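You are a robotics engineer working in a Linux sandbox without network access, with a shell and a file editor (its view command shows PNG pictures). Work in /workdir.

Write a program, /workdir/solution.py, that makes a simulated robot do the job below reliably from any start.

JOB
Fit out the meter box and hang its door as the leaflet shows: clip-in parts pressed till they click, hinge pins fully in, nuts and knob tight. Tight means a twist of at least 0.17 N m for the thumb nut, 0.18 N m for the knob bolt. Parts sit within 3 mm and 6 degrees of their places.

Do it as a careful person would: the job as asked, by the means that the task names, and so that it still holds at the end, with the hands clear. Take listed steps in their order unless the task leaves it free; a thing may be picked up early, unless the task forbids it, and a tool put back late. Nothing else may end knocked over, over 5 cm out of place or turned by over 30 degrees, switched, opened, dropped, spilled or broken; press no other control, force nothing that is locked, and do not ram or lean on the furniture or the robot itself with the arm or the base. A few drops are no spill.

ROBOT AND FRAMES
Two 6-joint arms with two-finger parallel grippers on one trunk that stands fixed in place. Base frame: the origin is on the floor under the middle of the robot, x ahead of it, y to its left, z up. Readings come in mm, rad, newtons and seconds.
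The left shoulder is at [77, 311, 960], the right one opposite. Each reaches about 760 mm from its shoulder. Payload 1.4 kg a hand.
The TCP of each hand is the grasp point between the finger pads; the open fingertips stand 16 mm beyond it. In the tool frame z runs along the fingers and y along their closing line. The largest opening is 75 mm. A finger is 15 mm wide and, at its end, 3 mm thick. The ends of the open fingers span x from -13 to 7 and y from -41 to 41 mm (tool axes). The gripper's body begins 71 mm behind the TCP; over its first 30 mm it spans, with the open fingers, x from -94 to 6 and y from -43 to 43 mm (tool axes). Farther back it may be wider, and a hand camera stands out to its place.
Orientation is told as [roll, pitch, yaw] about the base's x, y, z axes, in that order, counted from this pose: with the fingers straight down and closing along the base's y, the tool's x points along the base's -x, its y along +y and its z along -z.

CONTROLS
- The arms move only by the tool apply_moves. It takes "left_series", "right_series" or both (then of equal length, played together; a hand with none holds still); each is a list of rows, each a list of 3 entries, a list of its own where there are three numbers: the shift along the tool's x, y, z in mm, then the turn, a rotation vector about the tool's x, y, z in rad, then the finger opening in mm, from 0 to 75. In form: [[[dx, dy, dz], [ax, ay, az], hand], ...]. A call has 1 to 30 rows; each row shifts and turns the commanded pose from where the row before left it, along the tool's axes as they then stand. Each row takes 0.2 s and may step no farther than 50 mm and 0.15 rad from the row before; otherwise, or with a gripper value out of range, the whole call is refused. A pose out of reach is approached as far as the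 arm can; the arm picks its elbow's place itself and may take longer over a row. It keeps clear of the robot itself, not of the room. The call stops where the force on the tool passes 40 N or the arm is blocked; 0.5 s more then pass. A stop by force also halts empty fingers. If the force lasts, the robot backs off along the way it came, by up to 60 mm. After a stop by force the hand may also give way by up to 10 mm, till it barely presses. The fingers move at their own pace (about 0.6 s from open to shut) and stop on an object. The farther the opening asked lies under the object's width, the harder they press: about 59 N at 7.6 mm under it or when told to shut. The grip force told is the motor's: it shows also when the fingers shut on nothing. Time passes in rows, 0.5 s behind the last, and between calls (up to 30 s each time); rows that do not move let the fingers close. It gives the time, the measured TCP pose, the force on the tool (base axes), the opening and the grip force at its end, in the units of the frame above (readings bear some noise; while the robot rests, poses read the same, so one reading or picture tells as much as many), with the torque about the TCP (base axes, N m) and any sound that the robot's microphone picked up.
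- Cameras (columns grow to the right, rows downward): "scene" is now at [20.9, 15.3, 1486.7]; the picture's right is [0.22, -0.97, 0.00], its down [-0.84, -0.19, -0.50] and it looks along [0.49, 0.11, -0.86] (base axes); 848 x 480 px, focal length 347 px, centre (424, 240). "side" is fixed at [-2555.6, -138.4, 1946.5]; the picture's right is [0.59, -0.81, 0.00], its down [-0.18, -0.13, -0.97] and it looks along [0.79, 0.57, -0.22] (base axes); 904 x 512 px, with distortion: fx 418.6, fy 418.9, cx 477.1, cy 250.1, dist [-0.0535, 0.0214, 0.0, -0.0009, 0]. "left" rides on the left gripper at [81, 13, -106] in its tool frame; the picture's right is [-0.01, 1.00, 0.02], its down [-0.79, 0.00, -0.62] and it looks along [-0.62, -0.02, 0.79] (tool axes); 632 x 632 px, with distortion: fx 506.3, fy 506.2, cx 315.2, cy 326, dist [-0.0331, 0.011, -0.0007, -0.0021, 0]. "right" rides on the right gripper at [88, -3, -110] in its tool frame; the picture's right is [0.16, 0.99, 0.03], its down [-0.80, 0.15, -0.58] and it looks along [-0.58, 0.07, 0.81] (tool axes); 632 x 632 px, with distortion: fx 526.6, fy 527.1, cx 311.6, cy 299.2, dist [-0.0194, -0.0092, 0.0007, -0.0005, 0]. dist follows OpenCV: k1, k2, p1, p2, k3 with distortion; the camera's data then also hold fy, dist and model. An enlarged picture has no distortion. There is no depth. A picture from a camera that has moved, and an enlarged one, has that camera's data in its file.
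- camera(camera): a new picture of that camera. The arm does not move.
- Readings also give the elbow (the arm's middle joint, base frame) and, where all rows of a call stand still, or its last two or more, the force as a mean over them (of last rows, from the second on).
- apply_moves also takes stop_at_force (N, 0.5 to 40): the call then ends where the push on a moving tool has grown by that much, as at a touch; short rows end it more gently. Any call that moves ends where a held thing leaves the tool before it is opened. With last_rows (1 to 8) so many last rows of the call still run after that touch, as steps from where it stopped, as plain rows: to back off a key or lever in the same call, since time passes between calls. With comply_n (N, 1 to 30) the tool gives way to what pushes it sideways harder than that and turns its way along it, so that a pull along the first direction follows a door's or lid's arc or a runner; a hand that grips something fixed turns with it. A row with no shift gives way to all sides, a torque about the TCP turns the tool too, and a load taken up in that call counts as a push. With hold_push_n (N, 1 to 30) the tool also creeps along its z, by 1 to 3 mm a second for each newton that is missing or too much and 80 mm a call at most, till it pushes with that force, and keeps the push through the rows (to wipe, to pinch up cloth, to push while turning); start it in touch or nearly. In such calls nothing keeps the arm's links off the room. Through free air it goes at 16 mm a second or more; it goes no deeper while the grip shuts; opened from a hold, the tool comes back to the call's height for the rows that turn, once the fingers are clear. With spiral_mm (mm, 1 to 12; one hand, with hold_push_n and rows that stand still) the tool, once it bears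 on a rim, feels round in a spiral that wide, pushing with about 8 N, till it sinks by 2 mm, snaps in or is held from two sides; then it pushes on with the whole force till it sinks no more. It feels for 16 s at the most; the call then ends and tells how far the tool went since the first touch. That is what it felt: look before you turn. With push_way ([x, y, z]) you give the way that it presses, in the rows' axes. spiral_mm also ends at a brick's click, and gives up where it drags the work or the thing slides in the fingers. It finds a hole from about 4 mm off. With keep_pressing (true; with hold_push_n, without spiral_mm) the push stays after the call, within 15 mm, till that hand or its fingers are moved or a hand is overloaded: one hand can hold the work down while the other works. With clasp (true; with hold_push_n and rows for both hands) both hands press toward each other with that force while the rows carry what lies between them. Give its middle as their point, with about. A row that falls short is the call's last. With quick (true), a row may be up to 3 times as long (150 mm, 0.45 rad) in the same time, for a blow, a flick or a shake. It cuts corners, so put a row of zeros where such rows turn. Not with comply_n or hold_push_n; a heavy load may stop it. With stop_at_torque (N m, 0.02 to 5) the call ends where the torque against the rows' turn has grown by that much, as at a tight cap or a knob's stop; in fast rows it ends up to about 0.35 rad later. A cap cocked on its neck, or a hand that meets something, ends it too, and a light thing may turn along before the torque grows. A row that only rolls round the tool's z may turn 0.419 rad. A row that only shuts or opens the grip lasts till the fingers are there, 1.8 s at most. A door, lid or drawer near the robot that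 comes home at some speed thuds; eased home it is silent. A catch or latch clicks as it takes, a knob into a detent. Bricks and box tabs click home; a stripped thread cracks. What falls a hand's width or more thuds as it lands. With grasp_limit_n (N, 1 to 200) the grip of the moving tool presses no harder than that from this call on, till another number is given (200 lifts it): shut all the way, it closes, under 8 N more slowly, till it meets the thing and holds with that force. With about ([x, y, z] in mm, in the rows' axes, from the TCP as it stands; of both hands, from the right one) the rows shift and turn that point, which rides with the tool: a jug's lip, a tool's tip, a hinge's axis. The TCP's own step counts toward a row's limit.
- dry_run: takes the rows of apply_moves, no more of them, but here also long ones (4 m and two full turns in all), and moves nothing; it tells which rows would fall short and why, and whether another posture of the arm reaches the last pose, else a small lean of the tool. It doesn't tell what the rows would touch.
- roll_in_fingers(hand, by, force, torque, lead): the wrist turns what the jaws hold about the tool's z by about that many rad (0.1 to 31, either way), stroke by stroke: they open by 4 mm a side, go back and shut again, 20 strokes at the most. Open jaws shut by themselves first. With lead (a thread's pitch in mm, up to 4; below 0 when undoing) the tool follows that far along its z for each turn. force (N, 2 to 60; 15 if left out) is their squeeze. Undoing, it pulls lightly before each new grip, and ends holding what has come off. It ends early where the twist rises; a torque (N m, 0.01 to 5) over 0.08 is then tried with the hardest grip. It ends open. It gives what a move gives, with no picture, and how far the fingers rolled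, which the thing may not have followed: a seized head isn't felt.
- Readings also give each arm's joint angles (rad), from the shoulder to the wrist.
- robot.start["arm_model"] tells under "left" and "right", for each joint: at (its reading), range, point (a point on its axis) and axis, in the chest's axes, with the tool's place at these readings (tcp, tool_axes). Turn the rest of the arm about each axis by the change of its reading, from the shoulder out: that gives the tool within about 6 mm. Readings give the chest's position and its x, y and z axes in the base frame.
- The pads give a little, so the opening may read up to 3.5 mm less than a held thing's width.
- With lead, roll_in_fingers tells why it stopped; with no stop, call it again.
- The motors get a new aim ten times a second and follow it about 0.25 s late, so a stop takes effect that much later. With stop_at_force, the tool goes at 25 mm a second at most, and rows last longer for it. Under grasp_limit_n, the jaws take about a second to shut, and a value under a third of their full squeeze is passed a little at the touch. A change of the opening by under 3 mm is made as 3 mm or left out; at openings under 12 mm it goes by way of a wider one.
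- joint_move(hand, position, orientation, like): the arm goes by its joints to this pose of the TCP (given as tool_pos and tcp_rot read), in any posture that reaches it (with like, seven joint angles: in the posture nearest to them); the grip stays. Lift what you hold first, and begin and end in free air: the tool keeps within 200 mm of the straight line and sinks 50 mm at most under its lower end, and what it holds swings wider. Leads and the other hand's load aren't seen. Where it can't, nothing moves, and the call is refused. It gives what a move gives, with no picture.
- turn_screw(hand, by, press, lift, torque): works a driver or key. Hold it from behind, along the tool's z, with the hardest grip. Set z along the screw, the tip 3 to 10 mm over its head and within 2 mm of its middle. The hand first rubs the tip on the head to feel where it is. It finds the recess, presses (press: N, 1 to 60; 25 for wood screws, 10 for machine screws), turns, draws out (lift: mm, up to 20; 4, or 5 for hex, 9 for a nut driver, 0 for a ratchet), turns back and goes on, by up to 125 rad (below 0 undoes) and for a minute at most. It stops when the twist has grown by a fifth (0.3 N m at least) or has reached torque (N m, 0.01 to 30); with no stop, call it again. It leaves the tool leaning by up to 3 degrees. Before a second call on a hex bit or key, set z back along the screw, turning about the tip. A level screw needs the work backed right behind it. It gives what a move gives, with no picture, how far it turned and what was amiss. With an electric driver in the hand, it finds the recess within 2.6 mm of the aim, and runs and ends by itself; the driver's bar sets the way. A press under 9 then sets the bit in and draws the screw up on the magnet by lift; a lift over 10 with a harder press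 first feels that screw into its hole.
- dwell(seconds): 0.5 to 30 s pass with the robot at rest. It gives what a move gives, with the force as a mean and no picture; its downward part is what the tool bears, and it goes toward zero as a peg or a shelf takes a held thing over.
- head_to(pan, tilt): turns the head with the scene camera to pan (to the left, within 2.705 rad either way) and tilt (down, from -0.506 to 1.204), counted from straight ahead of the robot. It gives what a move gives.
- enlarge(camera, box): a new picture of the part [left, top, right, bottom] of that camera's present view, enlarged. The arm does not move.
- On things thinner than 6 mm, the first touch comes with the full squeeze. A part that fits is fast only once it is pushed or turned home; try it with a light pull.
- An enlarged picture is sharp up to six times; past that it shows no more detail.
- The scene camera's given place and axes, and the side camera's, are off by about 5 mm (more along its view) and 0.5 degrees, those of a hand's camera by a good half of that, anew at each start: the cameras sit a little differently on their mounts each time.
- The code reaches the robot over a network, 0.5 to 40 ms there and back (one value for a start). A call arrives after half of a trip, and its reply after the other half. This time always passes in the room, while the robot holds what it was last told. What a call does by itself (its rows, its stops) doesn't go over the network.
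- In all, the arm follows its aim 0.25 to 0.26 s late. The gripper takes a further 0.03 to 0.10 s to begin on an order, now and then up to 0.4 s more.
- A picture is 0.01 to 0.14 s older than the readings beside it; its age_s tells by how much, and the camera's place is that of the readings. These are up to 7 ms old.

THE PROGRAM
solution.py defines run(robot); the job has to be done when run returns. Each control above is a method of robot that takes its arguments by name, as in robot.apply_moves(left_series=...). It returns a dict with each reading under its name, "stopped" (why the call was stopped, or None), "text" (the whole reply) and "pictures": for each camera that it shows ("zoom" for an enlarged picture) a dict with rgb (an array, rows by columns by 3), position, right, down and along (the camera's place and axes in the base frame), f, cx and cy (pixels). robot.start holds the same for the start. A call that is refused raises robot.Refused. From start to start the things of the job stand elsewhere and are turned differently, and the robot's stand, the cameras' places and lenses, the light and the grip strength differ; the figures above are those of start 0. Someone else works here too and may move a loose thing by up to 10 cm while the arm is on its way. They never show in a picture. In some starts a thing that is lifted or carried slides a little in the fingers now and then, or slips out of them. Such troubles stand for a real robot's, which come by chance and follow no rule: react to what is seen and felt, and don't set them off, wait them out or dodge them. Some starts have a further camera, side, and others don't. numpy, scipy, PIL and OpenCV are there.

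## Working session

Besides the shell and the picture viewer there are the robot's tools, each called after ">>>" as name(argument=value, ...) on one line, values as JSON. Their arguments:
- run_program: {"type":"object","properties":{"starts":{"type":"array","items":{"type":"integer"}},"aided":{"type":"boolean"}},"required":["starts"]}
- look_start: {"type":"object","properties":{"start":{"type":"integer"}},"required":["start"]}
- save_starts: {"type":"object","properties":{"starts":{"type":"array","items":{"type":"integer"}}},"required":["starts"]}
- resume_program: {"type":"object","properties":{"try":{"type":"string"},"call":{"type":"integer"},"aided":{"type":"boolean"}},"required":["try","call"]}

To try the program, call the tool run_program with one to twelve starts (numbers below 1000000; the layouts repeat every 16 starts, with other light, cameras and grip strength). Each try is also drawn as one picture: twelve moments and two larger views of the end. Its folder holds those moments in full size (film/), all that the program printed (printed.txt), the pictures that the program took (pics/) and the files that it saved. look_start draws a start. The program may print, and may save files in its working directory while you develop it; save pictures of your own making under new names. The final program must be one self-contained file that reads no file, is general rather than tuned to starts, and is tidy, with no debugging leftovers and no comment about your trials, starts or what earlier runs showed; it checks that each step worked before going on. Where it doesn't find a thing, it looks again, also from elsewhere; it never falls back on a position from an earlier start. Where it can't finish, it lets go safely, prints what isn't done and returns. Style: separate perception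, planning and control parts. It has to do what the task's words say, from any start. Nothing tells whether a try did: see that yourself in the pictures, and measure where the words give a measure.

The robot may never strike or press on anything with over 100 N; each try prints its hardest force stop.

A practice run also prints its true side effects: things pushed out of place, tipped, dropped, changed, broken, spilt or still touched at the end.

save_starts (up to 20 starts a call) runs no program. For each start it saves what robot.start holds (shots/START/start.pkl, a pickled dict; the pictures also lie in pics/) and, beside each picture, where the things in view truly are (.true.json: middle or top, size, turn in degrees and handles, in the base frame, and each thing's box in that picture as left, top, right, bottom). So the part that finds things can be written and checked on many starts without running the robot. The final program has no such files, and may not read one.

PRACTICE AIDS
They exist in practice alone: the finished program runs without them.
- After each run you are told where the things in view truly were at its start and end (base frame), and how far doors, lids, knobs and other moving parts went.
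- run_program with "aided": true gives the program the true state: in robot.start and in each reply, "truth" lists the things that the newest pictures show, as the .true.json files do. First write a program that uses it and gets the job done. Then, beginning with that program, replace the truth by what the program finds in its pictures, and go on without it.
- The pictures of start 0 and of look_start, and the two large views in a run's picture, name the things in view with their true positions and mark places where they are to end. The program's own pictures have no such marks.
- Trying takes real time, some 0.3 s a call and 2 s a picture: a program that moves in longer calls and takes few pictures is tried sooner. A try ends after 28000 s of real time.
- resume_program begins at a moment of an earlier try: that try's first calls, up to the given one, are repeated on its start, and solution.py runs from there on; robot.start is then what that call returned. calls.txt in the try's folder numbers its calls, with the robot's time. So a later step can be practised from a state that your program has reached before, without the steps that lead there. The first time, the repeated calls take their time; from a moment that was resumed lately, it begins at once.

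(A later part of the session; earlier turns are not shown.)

```bash
cd /workdir && cat src/d_fitting.py src/e_recognise.py
```

```text
# ======================================================================================
# Perception, part 1: fitting solid models to the edges in pictures.
# ======================================================================================

DIRECTIONS = 8


class View:
    """A picture without distortion, with the pose of its camera (x right, y down, z ahead)."""

    def __init__(self, picture, place=None):
        self.rgb, self.f = picture["rgb"], float(picture["f"])
        self.centre = np.array([picture["cx"], picture["cy"]]) - 0.5
        self.size = np.array(self.rgb.shape[1::-1])
        if picture.get("dist") is not None:
            wanted = np.array([[self.f, 0, self.centre[0]], [0, self.f, self.centre[1]], [0, 0, 1]])
            lens = wanted.copy()
            lens[1, 1] = picture["fy"]
            maps = cv2.initUndistortRectifyMap(lens, np.array(picture["dist"], float), None, wanted,
                                               self.rgb.shape[1::-1], cv2.CV_32FC1)
            self.rgb = cv2.remap(self.rgb, *maps, cv2.INTER_CUBIC, borderMode=cv2.BORDER_REPLICATE)
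        self.pose = camera_pose(picture) if place is None else place
        self.blockers = []

    @property
    def eye(self):
        return self.pose[:3, 3]

    def move_to(self, place):
        """Corrects the camera's pose; what rides with the camera goes along."""
        motion, self.pose = place @ inverse(self.pose), place
        self.blockers = [body.at(motion @ body.pose) for body in self.blockers]

    def project(self, points):
        local = (np.asarray(points, float) - self.eye) @ self.pose[:3, :3]
        return local[..., :2] / np.maximum(local[..., 2:], 1e-3) * self.f + self.centre

    def ray(self, pixel):
        flat = (np.asarray(pixel, float) - self.centre) / self.f
        return unit(np.concatenate([flat, np.ones_like(flat[..., :1])], -1)) @ self.pose[:3, :3].T

    def at_height(self, pixel, z):
        ray = self.ray(pixel)
        return self.eye + ray * (z - self.eye[2]) / ray[..., 2:]

    def shows(self, pixels, border=4):
        return ((pixels > border) & (pixels < self.size - 1 - border)).all(-1)

    def pixels_per_mm(self, point):
        return self.f / max((point - self.eye) @ self.pose[:3, 2], 1.0)

    def area(self, body):
        return cv2.contourArea(cv2.convexHull(self.project(body.corners).astype(np.float32)))

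    def reduced(self, factor):
        size = self.size // factor
        rgb = cv2.resize(self.rgb[:size[1] * factor, :size[0] * factor], size.tolist(), interpolation=cv2.INTER_AREA)
        cx, cy = (self.centre + 0.5) / factor
        return View({"rgb": rgb, "f": self.f / factor, "cx": cx, "cy": cy}, self.pose)

    def tensor(self):
        """Products of the colour gradient's components, relative to the brightness round about."""
        image = cv2.GaussianBlur(self.rgb.astype(np.float32), (0, 0), 0.7)
        gx, gy = cv2.Sobel(image, -1, 1, 0, scale=0.125), cv2.Sobel(image, -1, 0, 1, scale=0.125)
        total = np.ones((1, 3))
        light = (cv2.blur(cv2.transform(image, total / 3), (25, 25)) + 30) ** 2
        return cv2.merge([cv2.transform(p, total) / light for p in (gx * gx, gx * gy, gy * gy)])

    def edge_maps(self):
        """For each of a few directions: how good an edge of that direction lies close to each pixel."""
        maps = []
        for angle in np.arange(DIRECTIONS) * math.pi / DIRECTIONS:
            c, s = math.cos(angle), math.sin(angle)
            across = cv2.transform(self.tensor, 5 * np.array([[c * c, 2 * c * s, s * s]]) - [4, 0, 4])
            strength = np.maximum(np.sqrt(np.maximum(across, 0)) - 0.01, 0)
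            maps.append(cv2.GaussianBlur(cv2.dilate(strength / (strength + 0.04), None), (0, 0), 0.8))
        return np.array(maps) - 0.5 * np.mean(maps, 0)

    def edge_profiles(self, pixels, normals, reach):
        """Along each normal, pixel by pixel: how good an edge peaks there (0 to 1), and its exact offset."""
        steps = np.arange(-reach - 1, reach + 2, dtype=np.float32)
        tangents = normals[:, ::-1] * [1, -1]
        line = pixels[:, None] + normals[:, None] * steps[:, None]
        t = sum(cv2.remap(self.tensor, (line + side * tangents[:, None]).astype(np.float32), None,
                          cv2.INTER_LINEAR, borderMode=cv2.BORDER_REPLICATE) for side in (-2, 0, 2)) / 3
        nx, ny = normals[:, :1].astype(np.float32), normals[:, 1:].astype(np.float32)
        across = np.maximum(t[..., 0] * nx * nx + 2 * t[..., 1] * nx * ny + t[..., 2] * ny * ny, 0)
        strength = np.sqrt(np.maximum(across - 5 * (t[..., 0] + t[..., 2] - across), 0))[:, 1:-1]
        slope = np.sqrt(across)
        before, here, after = slope[:, :-2], slope[:, 1:-1], slope[:, 2:]
        peak = (here > before) & (here >= after)
        offsets = steps[1:-1] + peak * 0.5 * (before - after) / np.minimum(before - 2 * here + after, -1e-9)
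        strength = np.maximum(strength - 0.004, 0)
        rival = ndimage.maximum_filter1d(here, 9, axis=1)
        return peak * strength / (0.7 * strength + 0.3 * rival + 0.025), offsets


def camera_pose(picture):
    u, _, vt = np.linalg.svd(np.column_stack([picture["right"], picture["down"], picture["along"]]))
    return pose(picture["position"], u @ vt)


def stitch(pictures):
    """Joins enlarged pictures of one camera into one."""
    f = min(p["f"] for p in pictures)
    centres = [np.array([p["cx"], p["cy"]]) for p in pictures]
    low = np.min([-c * f / p["f"] for p, c in zip(pictures, centres)], 0)
    high = np.max([(p["rgb"].shape[1::-1] - c) * f / p["f"] for p, c in zip(pictures, centres)], 0)
    width, height = np.rint(high - low).astype(int).tolist()
    canvas = np.zeros((height, width, 3), np.uint8)
    for picture, centre in zip(pictures, centres):
        k = f / picture["f"]
        matrix = np.column_stack([k * np.eye(2), k * (-0.5 - centre) - low - 0.5])
        padded = cv2.copyMakeBorder(picture["rgb"], 1, 1, 1, 1, cv2.BORDER_REPLICATE)
        cv2.warpAffine(padded, matrix, (width, height), canvas, borderMode=cv2.BORDER_TRANSPARENT)
    return {**pictures[0], "rgb": canvas, "f": f, "cx": -low[0], "cy": -low[1]}


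def spread(shift, turn, axes=None):
    """Square root of a pose's covariance, from its deviations along and about three axes."""
    axes = np.eye(3) if axes is None else axes[:3, :3]
    matrix = np.zeros((6, 6))
    matrix[:3, :3], matrix[3:, 3:] = axes * shift, axes * turn
    return matrix


def twist_pose(twist, pivot):
    """The motion that turns about the pivot by the twist's last three numbers and shifts by its first three."""
    return shifted(turned(np.eye(4), twist[3:], pivot), twist[:3])


def pose_twist(motion, pivot):
    return np.concatenate([apply(motion, pivot) - pivot, rotvec(motion)])


class EdgeSet:
    """The edge samples of some bodies that one view should show, and how they move with a twist."""

    def __init__(self, view, bodies, blockers, pivot, limit):
        found = [np.zeros((0, 8))]
        for number, body in enumerate(bodies):
            index, points, weights = body.visible_edges(view.eye)
            tangents = body.shape.tangents[index] @ body.pose[:3, :3].T
            found.append(np.column_stack([points, tangents, weights, np.full(len(index), number)]))
        found = np.vstack(found)
        found = found[view.shows(view.project(found[:, :3]))]
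        found = found[thin_out(len(found), 2 * limit)]
        for number, other in enumerate([*bodies, *blockers, *view.blockers]):
            found = found[(found[:, 7] == number) | ~other.hides(found[:, :3], view.eye)]
        found = found[thin_out(len(found), limit)]
        self.points, self.weights = found[:, :3], found[:, 6]
        self.pixels = view.project(self.points)
        self.normals = unit(view.project(self.points + 0.1 * found[:, 3:6]) - self.pixels)[:, ::-1] * [-1, 1]
        local = (self.points - view.eye) @ view.pose[:3, :3]
        depth = -np.sum(self.normals * local[:, :2], 1) / local[:, 2]
        gain = (np.column_stack([self.normals, depth]) * view.f / local[:, 2:]) @ view.pose[:3, :3].T
        self.slopes = np.hstack([gain, cross(self.points - pivot, gain)])


def thin_out(count, limit):
    return np.arange(count) if count <= limit else np.linspace(0, count - 1, limit).astype(int)


class Fit:
    """What `align` found: the motion, the share of edges that agree, and the information about the twist."""

    def __init__(self, twist, pivot, score, information, samples):
        self.twist, self.pivot, self.motion = twist, pivot, twist_pose(twist, pivot)
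        self.score, self.information, self.samples = score, information, samples


def _attraction(quality, offsets, width):
    """For each place on each profile: the pull of the best edge near by, and that edge's offset."""
    pull, target = np.zeros_like(quality), offsets.copy()
    count = quality.shape[1]
    reach = min(int(2.2 * width) + 1, count - 1)
    for step in range(-reach, reach + 1):
        source, here = slice(max(step, 0), count + min(step, 0)), slice(max(-step, 0), count + min(-step, 0))
        candidate = quality[:, source] * np.float32(math.exp(-0.5 * (step / width) ** 2))
        np.copyto(target[:, here], offsets[:, source], where=candidate > pull[:, here])
        np.maximum(pull[:, here], candidate, out=pull[:, here])
    return pull, target


def _descend(slopes, weights, quality, offsets, centre, tries, widths):
    """Iterated edge matching from many first guesses at once, on the linearised problem."""
    count, size = slopes.shape
    reach = quality.shape[1] // 2
    rows = np.arange(count) * quality.shape[1] + reach
    products = (slopes[:, :, None] * slopes[:, None, :]).reshape(count, -1)
    for width in widths:
        pull, target = _attraction(quality, offsets, width)
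        for _ in range(3):
            where = rows + np.clip(np.rint(tries @ slopes.T), -reach, reach).astype(int)
            gain = pull.ravel()[where] * (weights * min(1.0, 60 / weights.sum()) / width ** 2)
            matrix = (gain @ products).reshape(-1, size, size) + np.eye(size)
            tries = np.linalg.solve(matrix, ((gain * target.ravel()[where]) @ slopes - centre)[..., None])[..., 0]
        where = rows + np.clip(np.rint(tries @ slopes.T), -reach, reach).astype(int)
        agreement = pull.ravel()[where] * weights
        merit = agreement.sum(1) / weights.sum() - 0.003 * np.sum((tries + centre) ** 2, 1)
        order = np.argsort(-merit)[:max(1, len(tries) // 2)]
        tries = tries[order]
    return tries[0], agreement[order[0]]


def align(views, bodies, uncertainty, pivot=None, blockers=(), tries=120, limit=500):
    """Finds the one rigid motion of the bodies that lays their edges on those in the views.

    `uncertainty` (6 x n, see `spread`) tells how far the twist about the pivot may be from zero.
    """
    pivot = bodies[0].middle if pivot is None else pivot
    random = np.random.default_rng(0)
    state = np.zeros(uncertainty.shape[1])
    for scatter, count in ((1.2, tries), (0.3, tries // 4), (0.0, 1)):
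        motion = twist_pose(uncertainty @ state, pivot)
        moved = [body.at(motion @ body.pose) for body in bodies]
        sets = [EdgeSet(view, moved, blockers, apply(motion, pivot), limit if count == 1 else limit // 2)
                for view in views]
        slopes, weights = np.vstack([s.slopes for s in sets]), np.concatenate([s.weights for s in sets])
        if weights.sum() < 5:
            return Fit(np.zeros(6), pivot, 0.0, np.zeros((6, 6)), 0)
        wander = scatter * float(np.percentile(np.linalg.norm(slopes @ uncertainty, axis=1), 80))
        reach = int(min(2.5 * wander + 6, 150))
        profiles = [view.edge_profiles(s.pixels, s.normals, reach) for view, s in zip(views, sets) if len(s.pixels)]
        guesses = scatter * random.standard_normal((max(count, 1), len(state)))
        guesses[0] = 0
        widths = [w for w in (12.0, 6.0, 3.0) if w < wander] + [1.8, 1.2]
        step, agreement = _descend(slopes @ uncertainty, weights, np.vstack([p[0] for p in profiles]),
                                   np.vstack([p[1] for p in profiles]), state, guesses, widths)
        state += step
    information = slopes.T @ (slopes * agreement[:, None]) * min(1.0, 60 / weights.sum())
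    return Fit(uncertainty @ state, pivot, float(agreement.sum() / weights.sum()), information, len(weights))



def align_widely(view, bodies, uncertainty, pivot, blockers=()):
    """`align` for a large uncertainty: first on a reduced picture, from several starting places."""
    random, coarse = np.random.default_rng(0), view.reduced(2)
    best, best_score = np.eye(4), -1.0
    for attempt in range(10):
        start = twist_pose(uncertainty @ random.standard_normal(uncertainty.shape[1]) * 0.5 * (attempt > 0), pivot)
        for share in (0.7, 0.25):
            fit = align([coarse], [body.at(start @ body.pose) for body in bodies], share * uncertainty, pivot, blockers, 300)
            start = fit.motion @ start
        if fit.score > best_score:
            best, best_score = start, fit.score
        if best_score > 0.5:
            break
    fit = align([view], [body.at(best @ body.pose) for body in bodies], spread(2.0, 0.008), apply(best, pivot), blockers)
    return Fit(pose_twist(fit.motion @ best, pivot), pivot, fit.score, fit.information, fit.samples)


def slide(view, body, reach):
    """Slides a body level, by up to `reach` pixels, to where its edges agree best: the score and the body."""
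    index, points, weights = body.visible_edges(view.eye, 160)
    pixels = view.project(points)
    along = view.project(points + 0.1 * body.shape.tangents[index] @ body.pose[:3, :3].T) - pixels
    direction = np.rint(np.arctan2(along[:, 0], -along[:, 1]) * DIRECTIONS / math.pi).astype(int) % DIRECTIONS
    inside = view.shows(pixels, reach)
    column, row = np.rint(pixels[inside] - reach).astype(int).T
    windows = np.lib.stride_tricks.sliding_window_view(view.edge_maps, (2 * reach + 1,) * 2, (1, 2))
    scores = np.tensordot(weights[inside].astype(np.float32), windows[direction[inside], row, column], 1)
    shift = np.array(np.unravel_index(scores.argmax(), scores.shape))[::-1] - reach
    middle = view.at_height(view.project(body.middle) + shift, body.middle[2])
    return float(scores.max() / weights.sum()), body.at(shifted(body.pose, middle - body.middle))


# ======================================================================================
# Perception, part 2: finding the loose parts by colour and outline.
# ======================================================================================

SMALL = 62.0
LOOK_ALIKE = {"black": ("black", "grey", "iron", "hole", "ink"), "grey": ("black", "grey", "iron", "hole", "ink", "steel"),
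              "white": ("white", "ivory", "steel"), "steel": ("white", "ivory", "steel")}


def ramp(value, none, full):
    return np.clip((value - none) / (full - none), 0, 1)


def surroundings(values):
    """The median over a wide area round each pixel, for values between -3 and 3."""
    levels = np.clip(128 + 40 * values[::4, ::4], 0, 255).astype(np.uint8)
    return (cv2.resize(cv2.medianBlur(levels, 31), values.shape[::-1]).astype(np.float32) - 128) / 40


def colour_maps(view, grey):
    """For each of the kit's colours, how well each pixel has it; `grey` is how steel looks."""
    red, green, blue = cv2.split(np.log((view.rgb + np.float32(8)) / (grey + 8).astype(np.float32)))
    redness, yellowness, light = red - green, green - blue, green - surroundings(green)
    tint, golden = np.hypot(redness, yellowness), yellowness - np.maximum(surroundings(yellowness), 0.25)
    glint = ramp(light, 0.25, 0.5) * ramp(green, 0.5, 0.7) * ramp(yellowness, 0.1, 0.2)
    maps = {"black": ramp(light, -0.25, -0.55) * ramp(tint, 0.28, 0.14),
            "grey": ramp(tint, 0.24, 0.13) * ramp(light, 0.4, 0.1),
            "white": ramp(tint, 0.2, 0.11) * ramp(green, -0.5, 0.2),
            "steel": ramp(tint, 0.2, 0.11) * ramp(green, -1.0, -0.3),
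            "green": ramp(redness, -0.15, -0.35),
            "yellow": ramp(golden, 0.25, 0.5) * ramp(green, -0.6, 0.0),
            "brass": np.maximum(ramp(golden, 0.1, 0.3) * ramp(redness, -0.15, 0.0), glint),
            "brown": ramp(redness, 0.15, 0.28) * ramp(green, -0.25, -0.5)}
    return {**maps, "ivory": maps["white"], "iron": maps["black"]}


def silhouette(view, bodies):
    mask = np.zeros(view.size[::-1], np.uint8)
    for _, corners in layers(bodies):
        paint(mask, view.project(corners), 1)
    return mask


Guess = collections.namedtuple("Guess", "score body leaning doubt")


def best_first(guesses):
    return sorted(guesses, key=lambda guess: -guess.score)


class Finder:
    """Looks for parts in one view; `home` is where the box first stood on the bench."""

    def __init__(self, view, box, home, grey):
        self.view, self.box, self.home, self.ground = view, box, home, None
        self.coarse, self.coarser = view.reduced(2), view.reduced(6)
        self.colours = colour_maps(self.coarse, grey)

    def find(self, kind, count, known, ground):
        """The best guesses for up to `count` parts of a kind that lie on a relief, apart from the known bodies."""
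        self.ground = ground
        guesses = [guess for site in self._sites(kind, 2 * count + 7, known) for guess in self._guesses(kind, site)]
        guesses = best_first(guesses)[:8 + 6 * count]
        found = []
        for guess in best_first(self.refine(kind, g, known) for g in guesses if g.score > 0.35 * guesses[0].score):
            if len(found) < count and self._covered(guess.body, [other.body for other in found]) < 0.3:
                found.append(guess)
        return found

    def refine(self, kind, guess, known):
        """Fits a guess to the sharp picture, keeping it on the ground."""
        body = guess.body
        turn = min(2.5 / body.radius, 0.14)
        lean = max(turn, 0.1 * (not kind.large)) if guess.leaning else 0.004
        near = [other for other in known if other.distance(body.middle) < body.radius + 40]
        for share in (1.0, 0.3):
            fit = align([self.view], [body], share * spread([1.5, 1.5, 0.5], [lean, lean, turn]), None, near, 40)
            body = self._settled(body.at(fit.motion @ body.pose))
        score = fit.score * self._size_credit(body) * self._colour_share(kind, body, near)
        return guess._replace(score=score - guess.doubt - 0.12 * self._topples(body), body=body)

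    def confirms(self, body, known):
        """Whether a body is still seen where it was, or would be hidden there."""
        fit = align([self.view], [body], spread([2.0, 2.0, 0.5], min(1.5 / body.radius, 0.08)), None, known, 40)
        return fit.score > 0.33 or fit.samples < 25

    def _bench_mask(self, beyond):
        """Which pixels of the coarse view show the board or the bench, up to some way beyond the board's back."""
        pixels = np.moveaxis(np.indices(self.coarser.size[::-1])[::-1], 0, -1)
        points = self.coarser.at_height(pixels.reshape(-1, 2), self.box.world((0, 0, BOARD_TOP))[2])
        mask = np.zeros(len(points), bool)
        for body, half, front in ((self.box, BOARD_X[1] + 15, BOARD_Y[0] - 15), (self.home, BENCH_HALF, BENCH_FRONT - 10)):
            x, y, _ = body.local(points).T
            mask |= (np.abs(x) < half) & (y > front) & (y < BOARD_Y[1] + beyond)
        for body in self.view.blockers:
            mask &= ~body.hides(points, self.view.eye)
        return cv2.resize(mask.reshape(pixels.shape[:2]).astype(np.float32), self.coarse.size.tolist())

    def _sites(self, kind, count, known):
        """Pixels about which there is much of the kind's colour, and no known thing to account for it."""
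        view, free = self.coarse, self._bench_mask(60 * kind.large)
        alike = LOOK_ALIKE.get(kind.colour, (kind.colour,))
        for item, corners in layers([body for body in known if body.radius > SMALL], True):
            if item.colour != "wood":
                paint(free, view.project(corners), 0.3 * (item.colour not in alike))
        free *= 1 - cv2.dilate(silhouette(view, [body for body in known if body.radius <= SMALL]), None)
        middle = view.at_height(view.size * [0.5, 0.4], self.box.pose[2, 3])
        size = np.sort(kind.shape.high - kind.shape.low)[1] * self.box.scale * view.pixels_per_mm(middle)
        amount = self.colours[kind.colour] * free
        amount = cv2.blur(cv2.blur(amount, (int(size),) * 2), (7, 7)) - 0.6 * cv2.blur(amount, (int(3 * size),) * 2)
        enough = max(0.04, 0.2 * amount.max())
        for _ in range(count):
            _, most, _, site = cv2.minMaxLoc(amount)
            if most > enough:
                yield np.array(site, float)
                cv2.circle(amount, site, int(0.7 * size), 0.0, -1)

    def _guesses(self, kind, site):
        """The likeliest few ways in which a part might lie at a site."""
        view = self.coarser if kind.large else self.coarse
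        spot = self.coarse.at_height(site, self.box.pose[2, 3] - 4)
        radius = kind.shape.radius * self.box.scale

        def attempt(middle, rotation, reach, leaning, doubt):
            body = Body(kind.shape, pose(middle - rotation @ kind.shape.centroid * self.box.scale, rotation), self.box.scale)
            score, body = slide(view, body, math.ceil(reach * view.pixels_per_mm(spot)))
            return Guess(score * self._size_credit(body) - doubt / 2, body, leaning, doubt)

        guesses = best_first(attempt(spot, rotation, 5 + 0.3 * radius, leaning, doubt)
                             for rotation, leaning, doubt in self._attitudes(kind, spot, radius))
        best = [guess for guess in guesses if not guess.leaning][:4]
        for guess in [guess for guess in guesses if guess.leaning][:3]:
            for turn in itertools.product((0.25, 0.25, 0.12), (X, -X, Y, -Y, Z, -Z)):
                rotation = rot(turn[0] * turn[1] * (0.2 if kind.large else 1)) @ guess.body.pose[:3, :3]
                guess = best_first([guess, attempt(guess.body.world(kind.shape.centroid), rotation, 3, True, guess.doubt)])[0]
            best.append(guess)
        return [guess._replace(score=guess.score * self._colour_share(kind, guess.body)) for guess in best]

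    def _attitudes(self, kind, spot, radius):
        """Each way of lying flat, and of leaning where the ground has a step, with how unlikely it is."""
        ring = circle(1.0, 0.0, sides=48)
        heights = self.ground.height(spot + (radius + 12) * ring)
        axis = cross(unit((heights - heights.mean()) @ ring), Z)
        leans = (0.0, *kind.leans) if np.ptp(heights) > 5 else (0.0,)
        steps = 2 * round(min(max(0.9 * radius, 18), 72) / 2)
        for lean, (rank, rest) in itertools.product(leans, enumerate(kind.rests)):
            folds = len(kind.alike) if abs(rest[2, 2]) > 0.9 else 1
            doubt = 0.04 * (lean != 0) + 0.06 * (rank > 1 and not kind.round)
            for step in range(1 if folds >= 12 else math.ceil(steps / folds)):
                yield rot(lean * axis) @ rot(Z * 2 * math.pi * step / steps) @ rest, lean != 0, doubt

    def _settled(self, body):
        """The body moved along its line of sight to the lowest place where it is not sunk in the ground."""
        ray = body.middle - self.view.eye
        points = body.world(body.shape.points[thin_out(len(body.shape.points), 300)])
        shifts = np.arange(body.corners[:, 2].min() - self.ground.bench, -110, -0.5)[:, None] * ray / -ray[2]
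        moved = points + shifts[:, None]
        sunk = (self.ground.height(moved, -2) - moved[..., 2]).max(1)
        first = np.argmax(sunk < 0.5)
        return body.at(shifted(body.pose, shifts[first] + np.clip(sunk[first], 0, 0.5) * ray / ray[2]))

    def _topples(self, body):
        """From 0, where the body's middle lies over what bears it, to 1, where it lies well outside."""
        points = body.world(body.shape.points)
        gaps = points[:, 2] - self.ground.height(points, 2)
        feet = cv2.convexHull(points[gaps < max(gaps.min(), 0) + 2, :2].astype(np.float32))
        return float(ramp(-cv2.pointPolygonTest(feet, body.world(body.shape.centroid)[:2].tolist(), True), 1, 3))

    def _size_credit(self, body):
        """Favours a guess that accounts for more of the picture."""
        _, width, length = np.sort(body.shape.high - body.shape.low) * body.scale * self.view.pixels_per_mm(body.middle)
        return min(self.view.area(body) / (width * length), 1.0) ** 0.3

    def _patch(self, body):
        """The window of the coarse view round a body, and its corner."""
        pixels = self.coarse.project(body.corners)
        low = np.clip(pixels.min(0) - 6, 0, self.coarse.size - 2).astype(int)
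        high = np.clip(pixels.max(0) + 7, low + 1, self.coarse.size).astype(int)
        return (slice(low[1], high[1]), slice(low[0], high[0])), low

    def _colour_share(self, kind, body, others=()):
        """How well the colours bear a guess out: right ones inside, others round it, shade in holes, no second part."""
        window, corner = self._patch(body)
        names, light = ["outside", "any", "hole", *self.colours], self.coarse.rgb[window][..., 1] + 8.0
        labels = np.zeros(light.shape, np.uint8)
        for item, corners in layers([body], True):
            if isinstance(item, Piece) or body.pose[:3, :3] @ item.normal @ (self.view.eye - corners[0]) > 0:
                paint(labels, self.coarse.project(corners) - corner, names.index(item.colour) if item.colour in names else 1)
        right = sum(self.colours[names[k]][window][labels == k].sum() for k in np.unique(labels) if k > 2)
        ring = (cv2.dilate(labels, None, iterations=4) > 0) & (cv2.dilate(labels, None) == 0)
        spill = self.colours[kind.colour][window][ring].sum() / max(ring.sum(), 1)
        glare = light[labels == 2].mean() / light[labels > 0].mean() if kind.round and (labels == 2).any() else 0
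        taken = self._covered(body, [other for other in others if other.radius <= SMALL])
        return float(ramp(right / max((labels > 2).sum(), 1), 0, 0.65) * (1 - 0.7 * spill) * ramp(taken, 0.7, 0.25)
                     * (1 - 0.4 * ramp(glare, 0.98, 1.12)))

    def _covered(self, body, others):
        if not others:
            return 0.0
        own = silhouette(self.coarse, [body])
        return np.count_nonzero(own & silhouette(self.coarse, others)) / max(np.count_nonzero(own), 1)
```

```bash
cd /workdir && sed -n 158,215p src/b_solids.py; cat src/f_calibration.py src/f_world.py
```

```text
        under, over = colour_at(0.1 * beyond - 0.01 * outward), colour_at(0.1 * beyond + 0.01 * outward)
        joint = (on_a != "") != (on_b != "")
        mark = cosine[:, 0] > 0.9999
        keep = mark | ~((on_a != "") & (on_b != "") | joint & (under == own) & (over == ""))
        return keep, joint & (over != "") & ~mark


class Body:
    """A shape at a pose and scale."""

    def __init__(self, shape, place, scale=1.0):
        self.shape, self.pose, self.scale = shape, place, scale

    def at(self, place):
        return Body(self.shape, place, self.scale)

    def world(self, points):
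        return apply(self.pose, np.asarray(points, float) * self.scale)

    def place(self, local):
        """The pose in the room of a pose given in the shape's own measures."""
        return pose(self.world(local[:3, 3]), self.pose[:3, :3] @ local[:3, :3])

    def local(self, points):
        return (np.asarray(points, float) - self.pose[:3, 3]) @ self.pose[:3, :3] / self.scale

    @property
    def middle(self):
        return self.world(self.shape.middle)

    @property
    def radius(self):
        return self.shape.radius * self.scale

    @property
    def corners(self):
        return self.world(self.shape.corners)

    def distance(self, points):
        return self.shape.distances(self.local(points)).min(-1) * self.scale

    def hides(self, points, eye):
        return self.shape.blocks(self.local(points), self.local(eye))

    def visible_edges(self, eye, limit=math.inf):
        """Indices, positions and weights of the edge samples that show from the eye."""
        s = self.shape
        eye = self.local(eye)
        rays = unit(eye - s.points)
        face_a, face_b = np.sum(rays * s.normal_a, 1), np.sum(rays * s.normal_b, 1)
        outline = ((face_a > 0) != (face_b > 0)) & ~s.crease
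        index = np.flatnonzero(np.where(s.smooth, outline, np.maximum(face_a, face_b) > 0.03))
        index = index[thin_out(len(index), limit)]
        index = index[~s.blocks(s.points[index], eye)]
        both = s.normal_a[index] + s.normal_b[index]
        across = unit(cross(rays[index], s.tangents[index]))
        across *= np.sign(np.sum(across * both, 1))[:, None]
        bulge = np.where(outline[index, None], across, unit(both)) - both


# ======================================================================================
# Perception, part 3: where the hands and the cameras truly are.
# ======================================================================================

PLAY = -np.array([0.16, 0.08, 0.05, 0.03, 0.05, 0.06]) * DEG
Posture = collections.namedtuple("Posture", "reading strain")


class Calibration:
    """A Kalman filter over the box's place and size, the cameras' mounts and the errors of the joint readings.

    A joint's true angle is its reading plus a fixed offset, some play against the way it is strained, and a
    small remainder (the trim) that holds only near the latest look.
    """

    def __init__(self, mounts):
        fields = {"box": (np.zeros(5), [25, 25, 25, 0.04, 0.04]),
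                  "scene": (np.zeros(6), [6, 6, 9, 0.01, 0.01, 0.01])}
        for hand in HANDS:
            fields[hand] = np.zeros(6), [3, 3, 3.5, 0.005, 0.005, 0.005]
            fields[hand, "offset"] = np.zeros(6), np.array([1.5, 1.5, 2, 3, 3, 3]) * DEG
            fields[hand, "play"] = PLAY, np.full(6, 0.08 * DEG)
            fields[hand, "trim"] = np.zeros(6), np.zeros(6)
        ends = np.cumsum([len(mean) for mean, _ in fields.values()])
        self.slot = {name: slice(end - len(mean), end) for (name, (mean, _)), end in zip(fields.items(), ends)}
        self.state = np.concatenate([mean for mean, _ in fields.values()])
        self.covariance = np.diag(np.concatenate([deviation for _, deviation in fields.values()]) ** 2)
        self.mounts = mounts

    def __getitem__(self, name):
        return self.state[self.slot[name]]

    @property
    def box(self):
        *position, yaw, scale = self["box"]
        return Body(BOX, pose(position, rot(yaw * Z)), scale)

    @box.setter
    def box(self, body):
        self["box"][:] = *body.pose[:3, 3], yaw_of(body.pose), body.scale

    def mount(self, camera):
        """A hand camera's pose in its tool's frame; the scene camera's in the room."""
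        return self.mounts[camera] @ pose(self[camera][:3], rot(self[camera][3:]))

    def error(self, hand, posture):
        """True joint angles less their readings."""
        return self[hand, "offset"] + self[hand, "trim"] + self[hand, "play"] * posture.strain

    def tool(self, hand, posture):
        return forward(hand, posture.reading + self.error(hand, posture))

    def settle(self, *names):
        """From now on these fields count as known."""
        for name in names:
            self.covariance[self.slot[name]] = self.covariance[:, self.slot[name]] = 0

    def forget_trim(self, hand):
        slot = self.slot[hand, "trim"]
        self.settle((hand, "trim"))
        self.state[slot] = 0
        self.covariance[slot, slot] = np.diag(np.array([0.1, 0.1, 0.15, 0.2, 0.2, 0.2]) * DEG) ** 2

    def _slopes(self, camera, view, pivot):
        """The twist by which things should seem moved in the view, and how that changes with the state."""
        state, here = self.state, pose_twist(view.pose @ inverse(camera()), pivot)
        slopes = np.zeros((6, len(state)))
        for index in np.flatnonzero(np.diag(self.covariance)):
            self.state = state.copy()
            self.state[index] += 1e-6
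            slopes[:, index] = (pose_twist(view.pose @ inverse(camera()), pivot) - here) / 1e-6
        self.state = state
        return here, slopes

    def learn(self, camera, view, fit, noise):
        """Takes in a fit of bodies whose places are known but for `noise` (see `spread`).

        `camera()` gives the camera's pose among these bodies by the filter's state.
        """
        noise, before = noise @ noise.T + np.linalg.inv(fit.information + np.diag([1e-4] * 3 + [1] * 3)), self.state
        for _ in range(3 if norm(fit.twist[:3]) > 6 else 1):
            expected, slopes = self._slopes(camera, view, fit.pivot)
            gain = self.covariance @ slopes.T @ np.linalg.inv(slopes @ self.covariance @ slopes.T + noise)
            self.state = before + gain @ (fit.twist - expected + slopes @ (self.state - before))
        keep = np.eye(len(before)) - gain @ slopes
        self.covariance = keep @ self.covariance @ keep.T + gain @ noise @ gain.T
        view.move_to(camera())

    def observe(self, camera, view, bodies, pivot, noise, least, blockers=()):
        """Fits the bodies to the view and, if the score is at least `least`, learns from that. Gives the fit."""
        slopes = self._slopes(camera, view, pivot)[1]
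        doubt = 1.5 * np.linalg.cholesky(slopes @ self.covariance @ slopes.T + noise @ noise.T)
        wide = norm(doubt[:3]) > 12
        fit = align_widely(view, bodies, doubt, pivot, blockers) if wide else align([view], bodies, doubt, pivot, blockers)
        if fit.score >= least:
            self.learn(camera, view, fit, noise)
        return fit


# ======================================================================================
# Perception, part 4: the state of the bench.
# ======================================================================================

HEAD_PAN, HEAD_TILT, TILE = 0.08, 0.92, np.array([159, 90])
KIT = ((DOOR, 1), (FUSE_BOARD, 1), (METER, 1), (WINDOW, 1), (KNOB, 1), (SWITCH, 1), (COVER, 1), (CARRIER, 3), (LINK, 1),
       (CABLE_GROMMET, 2), (EARTH_GROMMET, 1), (NUT, 2), (PIN, 2))


class Trouble(Exception):
    """Something was not found, or an action did not come out as it should."""


class Part:
    """One part of the kit: where it is (None while that is not known) and whether it has been fitted."""

    def __init__(self, kind, body=None):
        self.kind, self.body, self.fitted, self.failed_grasps = kind, body, False, []


class World:
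    """Keeps track of the box on its board and of the parts, by the head's and the hands' cameras."""

    def __init__(self, robot):
        self.robot, self.parts, self.home, self.greys = robot, [], None, {}
        start = robot.start
        self.calibration = Calibration({
            hand: inverse(pose_from_reading(start[hand + "_tool_pos"], start[hand + "_tcp_rot"]))
            @ camera_pose(start["pictures"][hand]) for hand in HANDS})

    @property
    def box(self):
        return self.calibration.box

    @property
    def jig(self):
        box = self.box
        return [box, Body(BOARD, box.pose, box.scale), Body(RACK_SHAPE, box.pose, box.scale)]

    def bodies(self, *without):
        return self.jig + [part.body for part in self.parts if part.body and part not in without]

    def relief(self, *without):
        return bench_relief(self.home, self.bodies(*without))

    def whole_view(self):
        return View(self.robot.camera(camera="scene")["pictures"]["scene"])

    def scene_view(self, points):
        """A sharp view from the head of the region round some points."""
        pixels = self.overview.project(points)
        low, high = np.clip([pixels.min(0) - 6, pixels.max(0) + 6], 0, self.overview.size)
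        counts = np.maximum(np.ceil((high - low) / (TILE - 1)), 1).astype(int)
        first = np.clip((low + high - counts * (TILE - 1)) / 2, 0, None).astype(int)
        corners = [np.minimum(first + index * (TILE - 1), self.overview.size - TILE) for index in np.ndindex(*counts)]
        tiles = [self.robot.enlarge(camera="scene", box=[*c.tolist(), *(c + TILE).tolist()]) for c in corners]
        return View(stitch([tile["pictures"]["zoom"] for tile in tiles]), self.calibration.mount("scene"))

    def hand_view(self, arm):
        picture = self.robot.camera(camera=arm.hand)["pictures"][arm.hand]
        arm.note_pose(camera_pose(picture) @ inverse(self.calibration.mounts[arm.hand]))
        view = View(picture, arm.tool @ self.calibration.mount(arm.hand))
        view.blockers = [Body(gripper_shape(round(arm.width)), arm.tool)] + ([arm.held] if arm.part else [])
        return view

    def find_box(self):
        """Turns the head to the bench and finds the box."""
        for pan, tilt in ((0, 0), (0.12, -0.05), (-0.12, 0.05)):
            self.robot.head_to(pan=HEAD_PAN + pan, tilt=HEAD_TILT + tilt)
            view = self.overview = self.whole_view()
            self.calibration.mounts["scene"] = view.pose
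            places = itertools.product(range(450, 771, 80), range(-240, 321, 80), range(-105, -74, 5))
            hits = [slide(view, Body(BOX, pose((x, y, 765), rot(Z * yaw * DEG)), 0.96), 14) for x, y, yaw in places]
            self.calibration.box = max(hits, key=lambda hit: hit[0])[1]
            sharp, motion, middle = self.scene_view(self.jig[1].corners), np.eye(4), self.box.middle
            for picture, across, along, lean, turn, count in (
                    (view, 4, 40, 0.01, 0.05, 1), (view, 2, 15, 0.012, 0.012, 3),
                    (sharp.reduced(2), 1.5, 5, 0.008, 0.004, 3), (sharp, 2, 2, 0.004, 0.004, 3)):
                doubt = spread([across, across, along], 0, frame(Y, middle - view.eye)) + spread(0, [lean, lean, turn])
                fit = align([picture], [body.at(motion @ body.pose) for body in self.jig[:count]], doubt, limit=1200)
                motion = fit.motion @ motion
            if fit.score > 0.3:
                fit = Fit(pose_twist(motion, middle), middle, fit.score, fit.information, fit.samples)
                return self.calibration.learn(self._among_jig("scene"), sharp, fit, spread(0.3, 0.001))
        raise Trouble("the box was not found")

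    def _among_jig(self, camera, arm=None):
        """A function that gives a camera's pose among the jig's bodies as they now stand, by the filter's state."""
        then = self.box

        def place():
            now, eye = self.box, (arm.tool if arm else np.eye(4)) @ self.calibration.mount(camera)
            return then.place(pose(now.local(eye[:3, 3]), now.pose[:3, :3].T @ eye[:3, :3]))

        return place

    def sight_fingers(self, arm, view):
        """Learns from the empty fingers' outline how the camera sits on the hand."""
        view = copy.copy(view)
        view.pose, view.blockers = self.calibration.mount(arm.hand), []
        return self.calibration.observe(lambda: self.calibration.mount(arm.hand), view,
                                        [Body(gripper_shape(round(arm.width, 1)), np.eye(4))], np.zeros(3),
                                        spread(0.3, 0.01), 0.35)

    def sight(self, arm, view, pivot, least=0.3):
        """Learns from the things in a hand's view where the hand is. Tells whether they were recognised."""
        self.calibration.forget_trim(arm.hand)
        camera = self._among_jig(arm.hand, arm)
        view.move_to(camera())
        firm, loose = self._firm_and_loose()
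        return self.calibration.observe(camera, view, firm, pivot, spread(0.15, 0.001), least, loose).score >= least

    def sight_part(self, view, part):
        """Corrects a lying part's place, but not its height, from a hand's view. Tells whether it was there."""
        body, near = part.body, [other for other in self.bodies(part) if other.distance(part.body.middle) < 200]
        turn = min(3.0 / body.radius, 0.1)
        fit = align([view], [body], spread([3.0, 3.0, 1.5], [0.3 * turn, 0.3 * turn, turn]), None, near, 200)
        if fit.score > part.kind.least_score:
            ray = apply(fit.motion, body.middle) - view.eye
            part.body = body.at(shifted(fit.motion @ body.pose, -ray * fit.twist[2] / ray[2]))
        return fit.score > part.kind.least_score

    def sight_depth(self, view, part, axis=Z):
        """Corrects how deep a part sits in its seat. Tells whether it is seen there, or None if the seat is hidden."""
        doubt = spread([0.4, 0.4, 2.5], [0.005, 0.005, 0.15 if part.kind.round else 0.005], frame(X + Y, axis))
        fit = align([view], [part.body], doubt, None, self.bodies(part))
        if fit.samples < 25:
            return None
        if fit.score > part.kind.least_score:
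            part.body = part.body.at(shifted(part.body.pose, axis * (fit.twist[:3] @ axis)))
        return fit.score > part.kind.least_score

    def sight_load(self, arm, view, doubt=2.0):
        """Corrects how a part sits in the fingers. Tells whether the view, as far as it shows the part, agrees."""
        tool, held = arm.tool, arm.held
        view = copy.copy(view)
        view.blockers = view.blockers[:1]
        turn = min(doubt / held.radius, 0.12)
        across = spread([doubt, 0.6, 0.15 * doubt ** 2], 0, frame(tool[:3, 1], held.middle - view.eye))
        fit = align([view], [held], across + spread(0, [0.012, max(turn, 0.04), 0.012], tool),
                    apply(tool, (0, 0, 8)), self.bodies(), 200)
        if fit.score > arm.part.kind.least_score and fit.samples > 40:
            arm.load = held.at(inverse(tool) @ fit.motion @ held.pose)
        return fit.score > arm.part.kind.least_score or fit.samples <= 40

    def take_stock(self):
        """Fixes the box's place as known and finds all the parts."""
        self.calibration.settle("box", "scene")
        box = self.home = self.box
        self.overview.pose = self.calibration.mount("scene")
        self.parts = [Part(kind) for kind, count in KIT for _ in range(count)]
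        for part, place in zip((part for part in self.parts if part.kind in (KNOB, PIN)), (KNOB_IN_RACK, *PINS_IN_RACK)):
            part.body = Body(part.kind.shape, box.place(place), box.scale)
        self.survey()

    def move_jig(self, motion):
        """Notes that the board has slid, with all that is on it."""
        self.calibration.box = self.box.at(motion @ self.box.pose)
        for part in self.parts:
            part.body = part.body and part.body.at(motion @ part.body.pose)

    def track_jig(self, doubt=3.0):
        """Finds from the head how far the board has slid. Gives the view."""
        view = self.scene_view(self.jig[1].corners if doubt > 5 else self.box.corners)
        firm, loose = self._firm_and_loose()
        level = spread([doubt, doubt, 0], [0, 0, doubt / 250])
        fit = align_widely(view, firm, level, self.box.middle, loose) if doubt > 5 else None
        if fit and fit.score > 0.25:
            self.move_jig(twist_pose(fit.twist * [1, 1, 0, 0, 0, 1], fit.pivot))
            (firm, loose), level = self._firm_and_loose(), level * 2 / doubt
        fit = align([view], firm, level, self.box.middle, loose, limit=1200)
        if fit.score < 0.25:
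            raise Trouble("the box is not seen where it should be")
        self.move_jig(fit.motion)
        return view

    def _firm_and_loose(self):
        return (self.jig + [part.body for part in self.parts if part.body and part.fitted],
                [part.body for part in self.parts if part.body and not part.fitted])

    def finder(self, view, camera):
        return Finder(view, self.box, self.home, self.greys[camera])

    def note_grey(self, view, camera):
        """Notes, from a view of the empty box, how steel looks to a camera."""
        pixels = view.project(self.box.world(np.random.default_rng(0).uniform(BOX.low, BOX.high, (400, 3))))
        seen = view.shows(pixels)
        for body in view.blockers:
            seen &= ~body.hides(view.at_height(pixels, self.box.pose[2, 3]), view.eye)
        if camera not in self.greys and seen.sum() > 100:
            self.greys[camera] = np.median(view.rgb[tuple(pixels[seen, ::-1].astype(int).T)], axis=0)

    def survey(self):
        """Looks over the whole bench for the parts whose place is not known, or that have left it."""
        area = rectangle(2 * BENCH_HALF, (BENCH_FRONT - 10, BOARD_Y[1] + 70), BOARD_TOP)
        view = self.scene_view(np.vstack([self.box.world(area), self.home.world(area)]))
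        self.note_grey(view, "scene")
        finder = self.finder(view, "scene")
        for part in self.parts:
            if part.body and not part.fitted and not finder.confirms(part.body, self.bodies(part)):
                part.body = None
        self.find_missing(finder)

    def find_missing(self, finder, strictness=0.93):
        for kind in dict.fromkeys(part.kind for part in self.parts if not part.body):
            missing = [part for part in self.parts if part.kind is kind and not part.body]
            ground = self.relief(*(part for part in self.parts if not (part.fitted or part.kind.large)))
            for part, guess in zip(missing, finder.find(kind, len(missing), self.bodies(), ground)):
                if guess.score > strictness * kind.least_score:
                    part.body = guess.body
```

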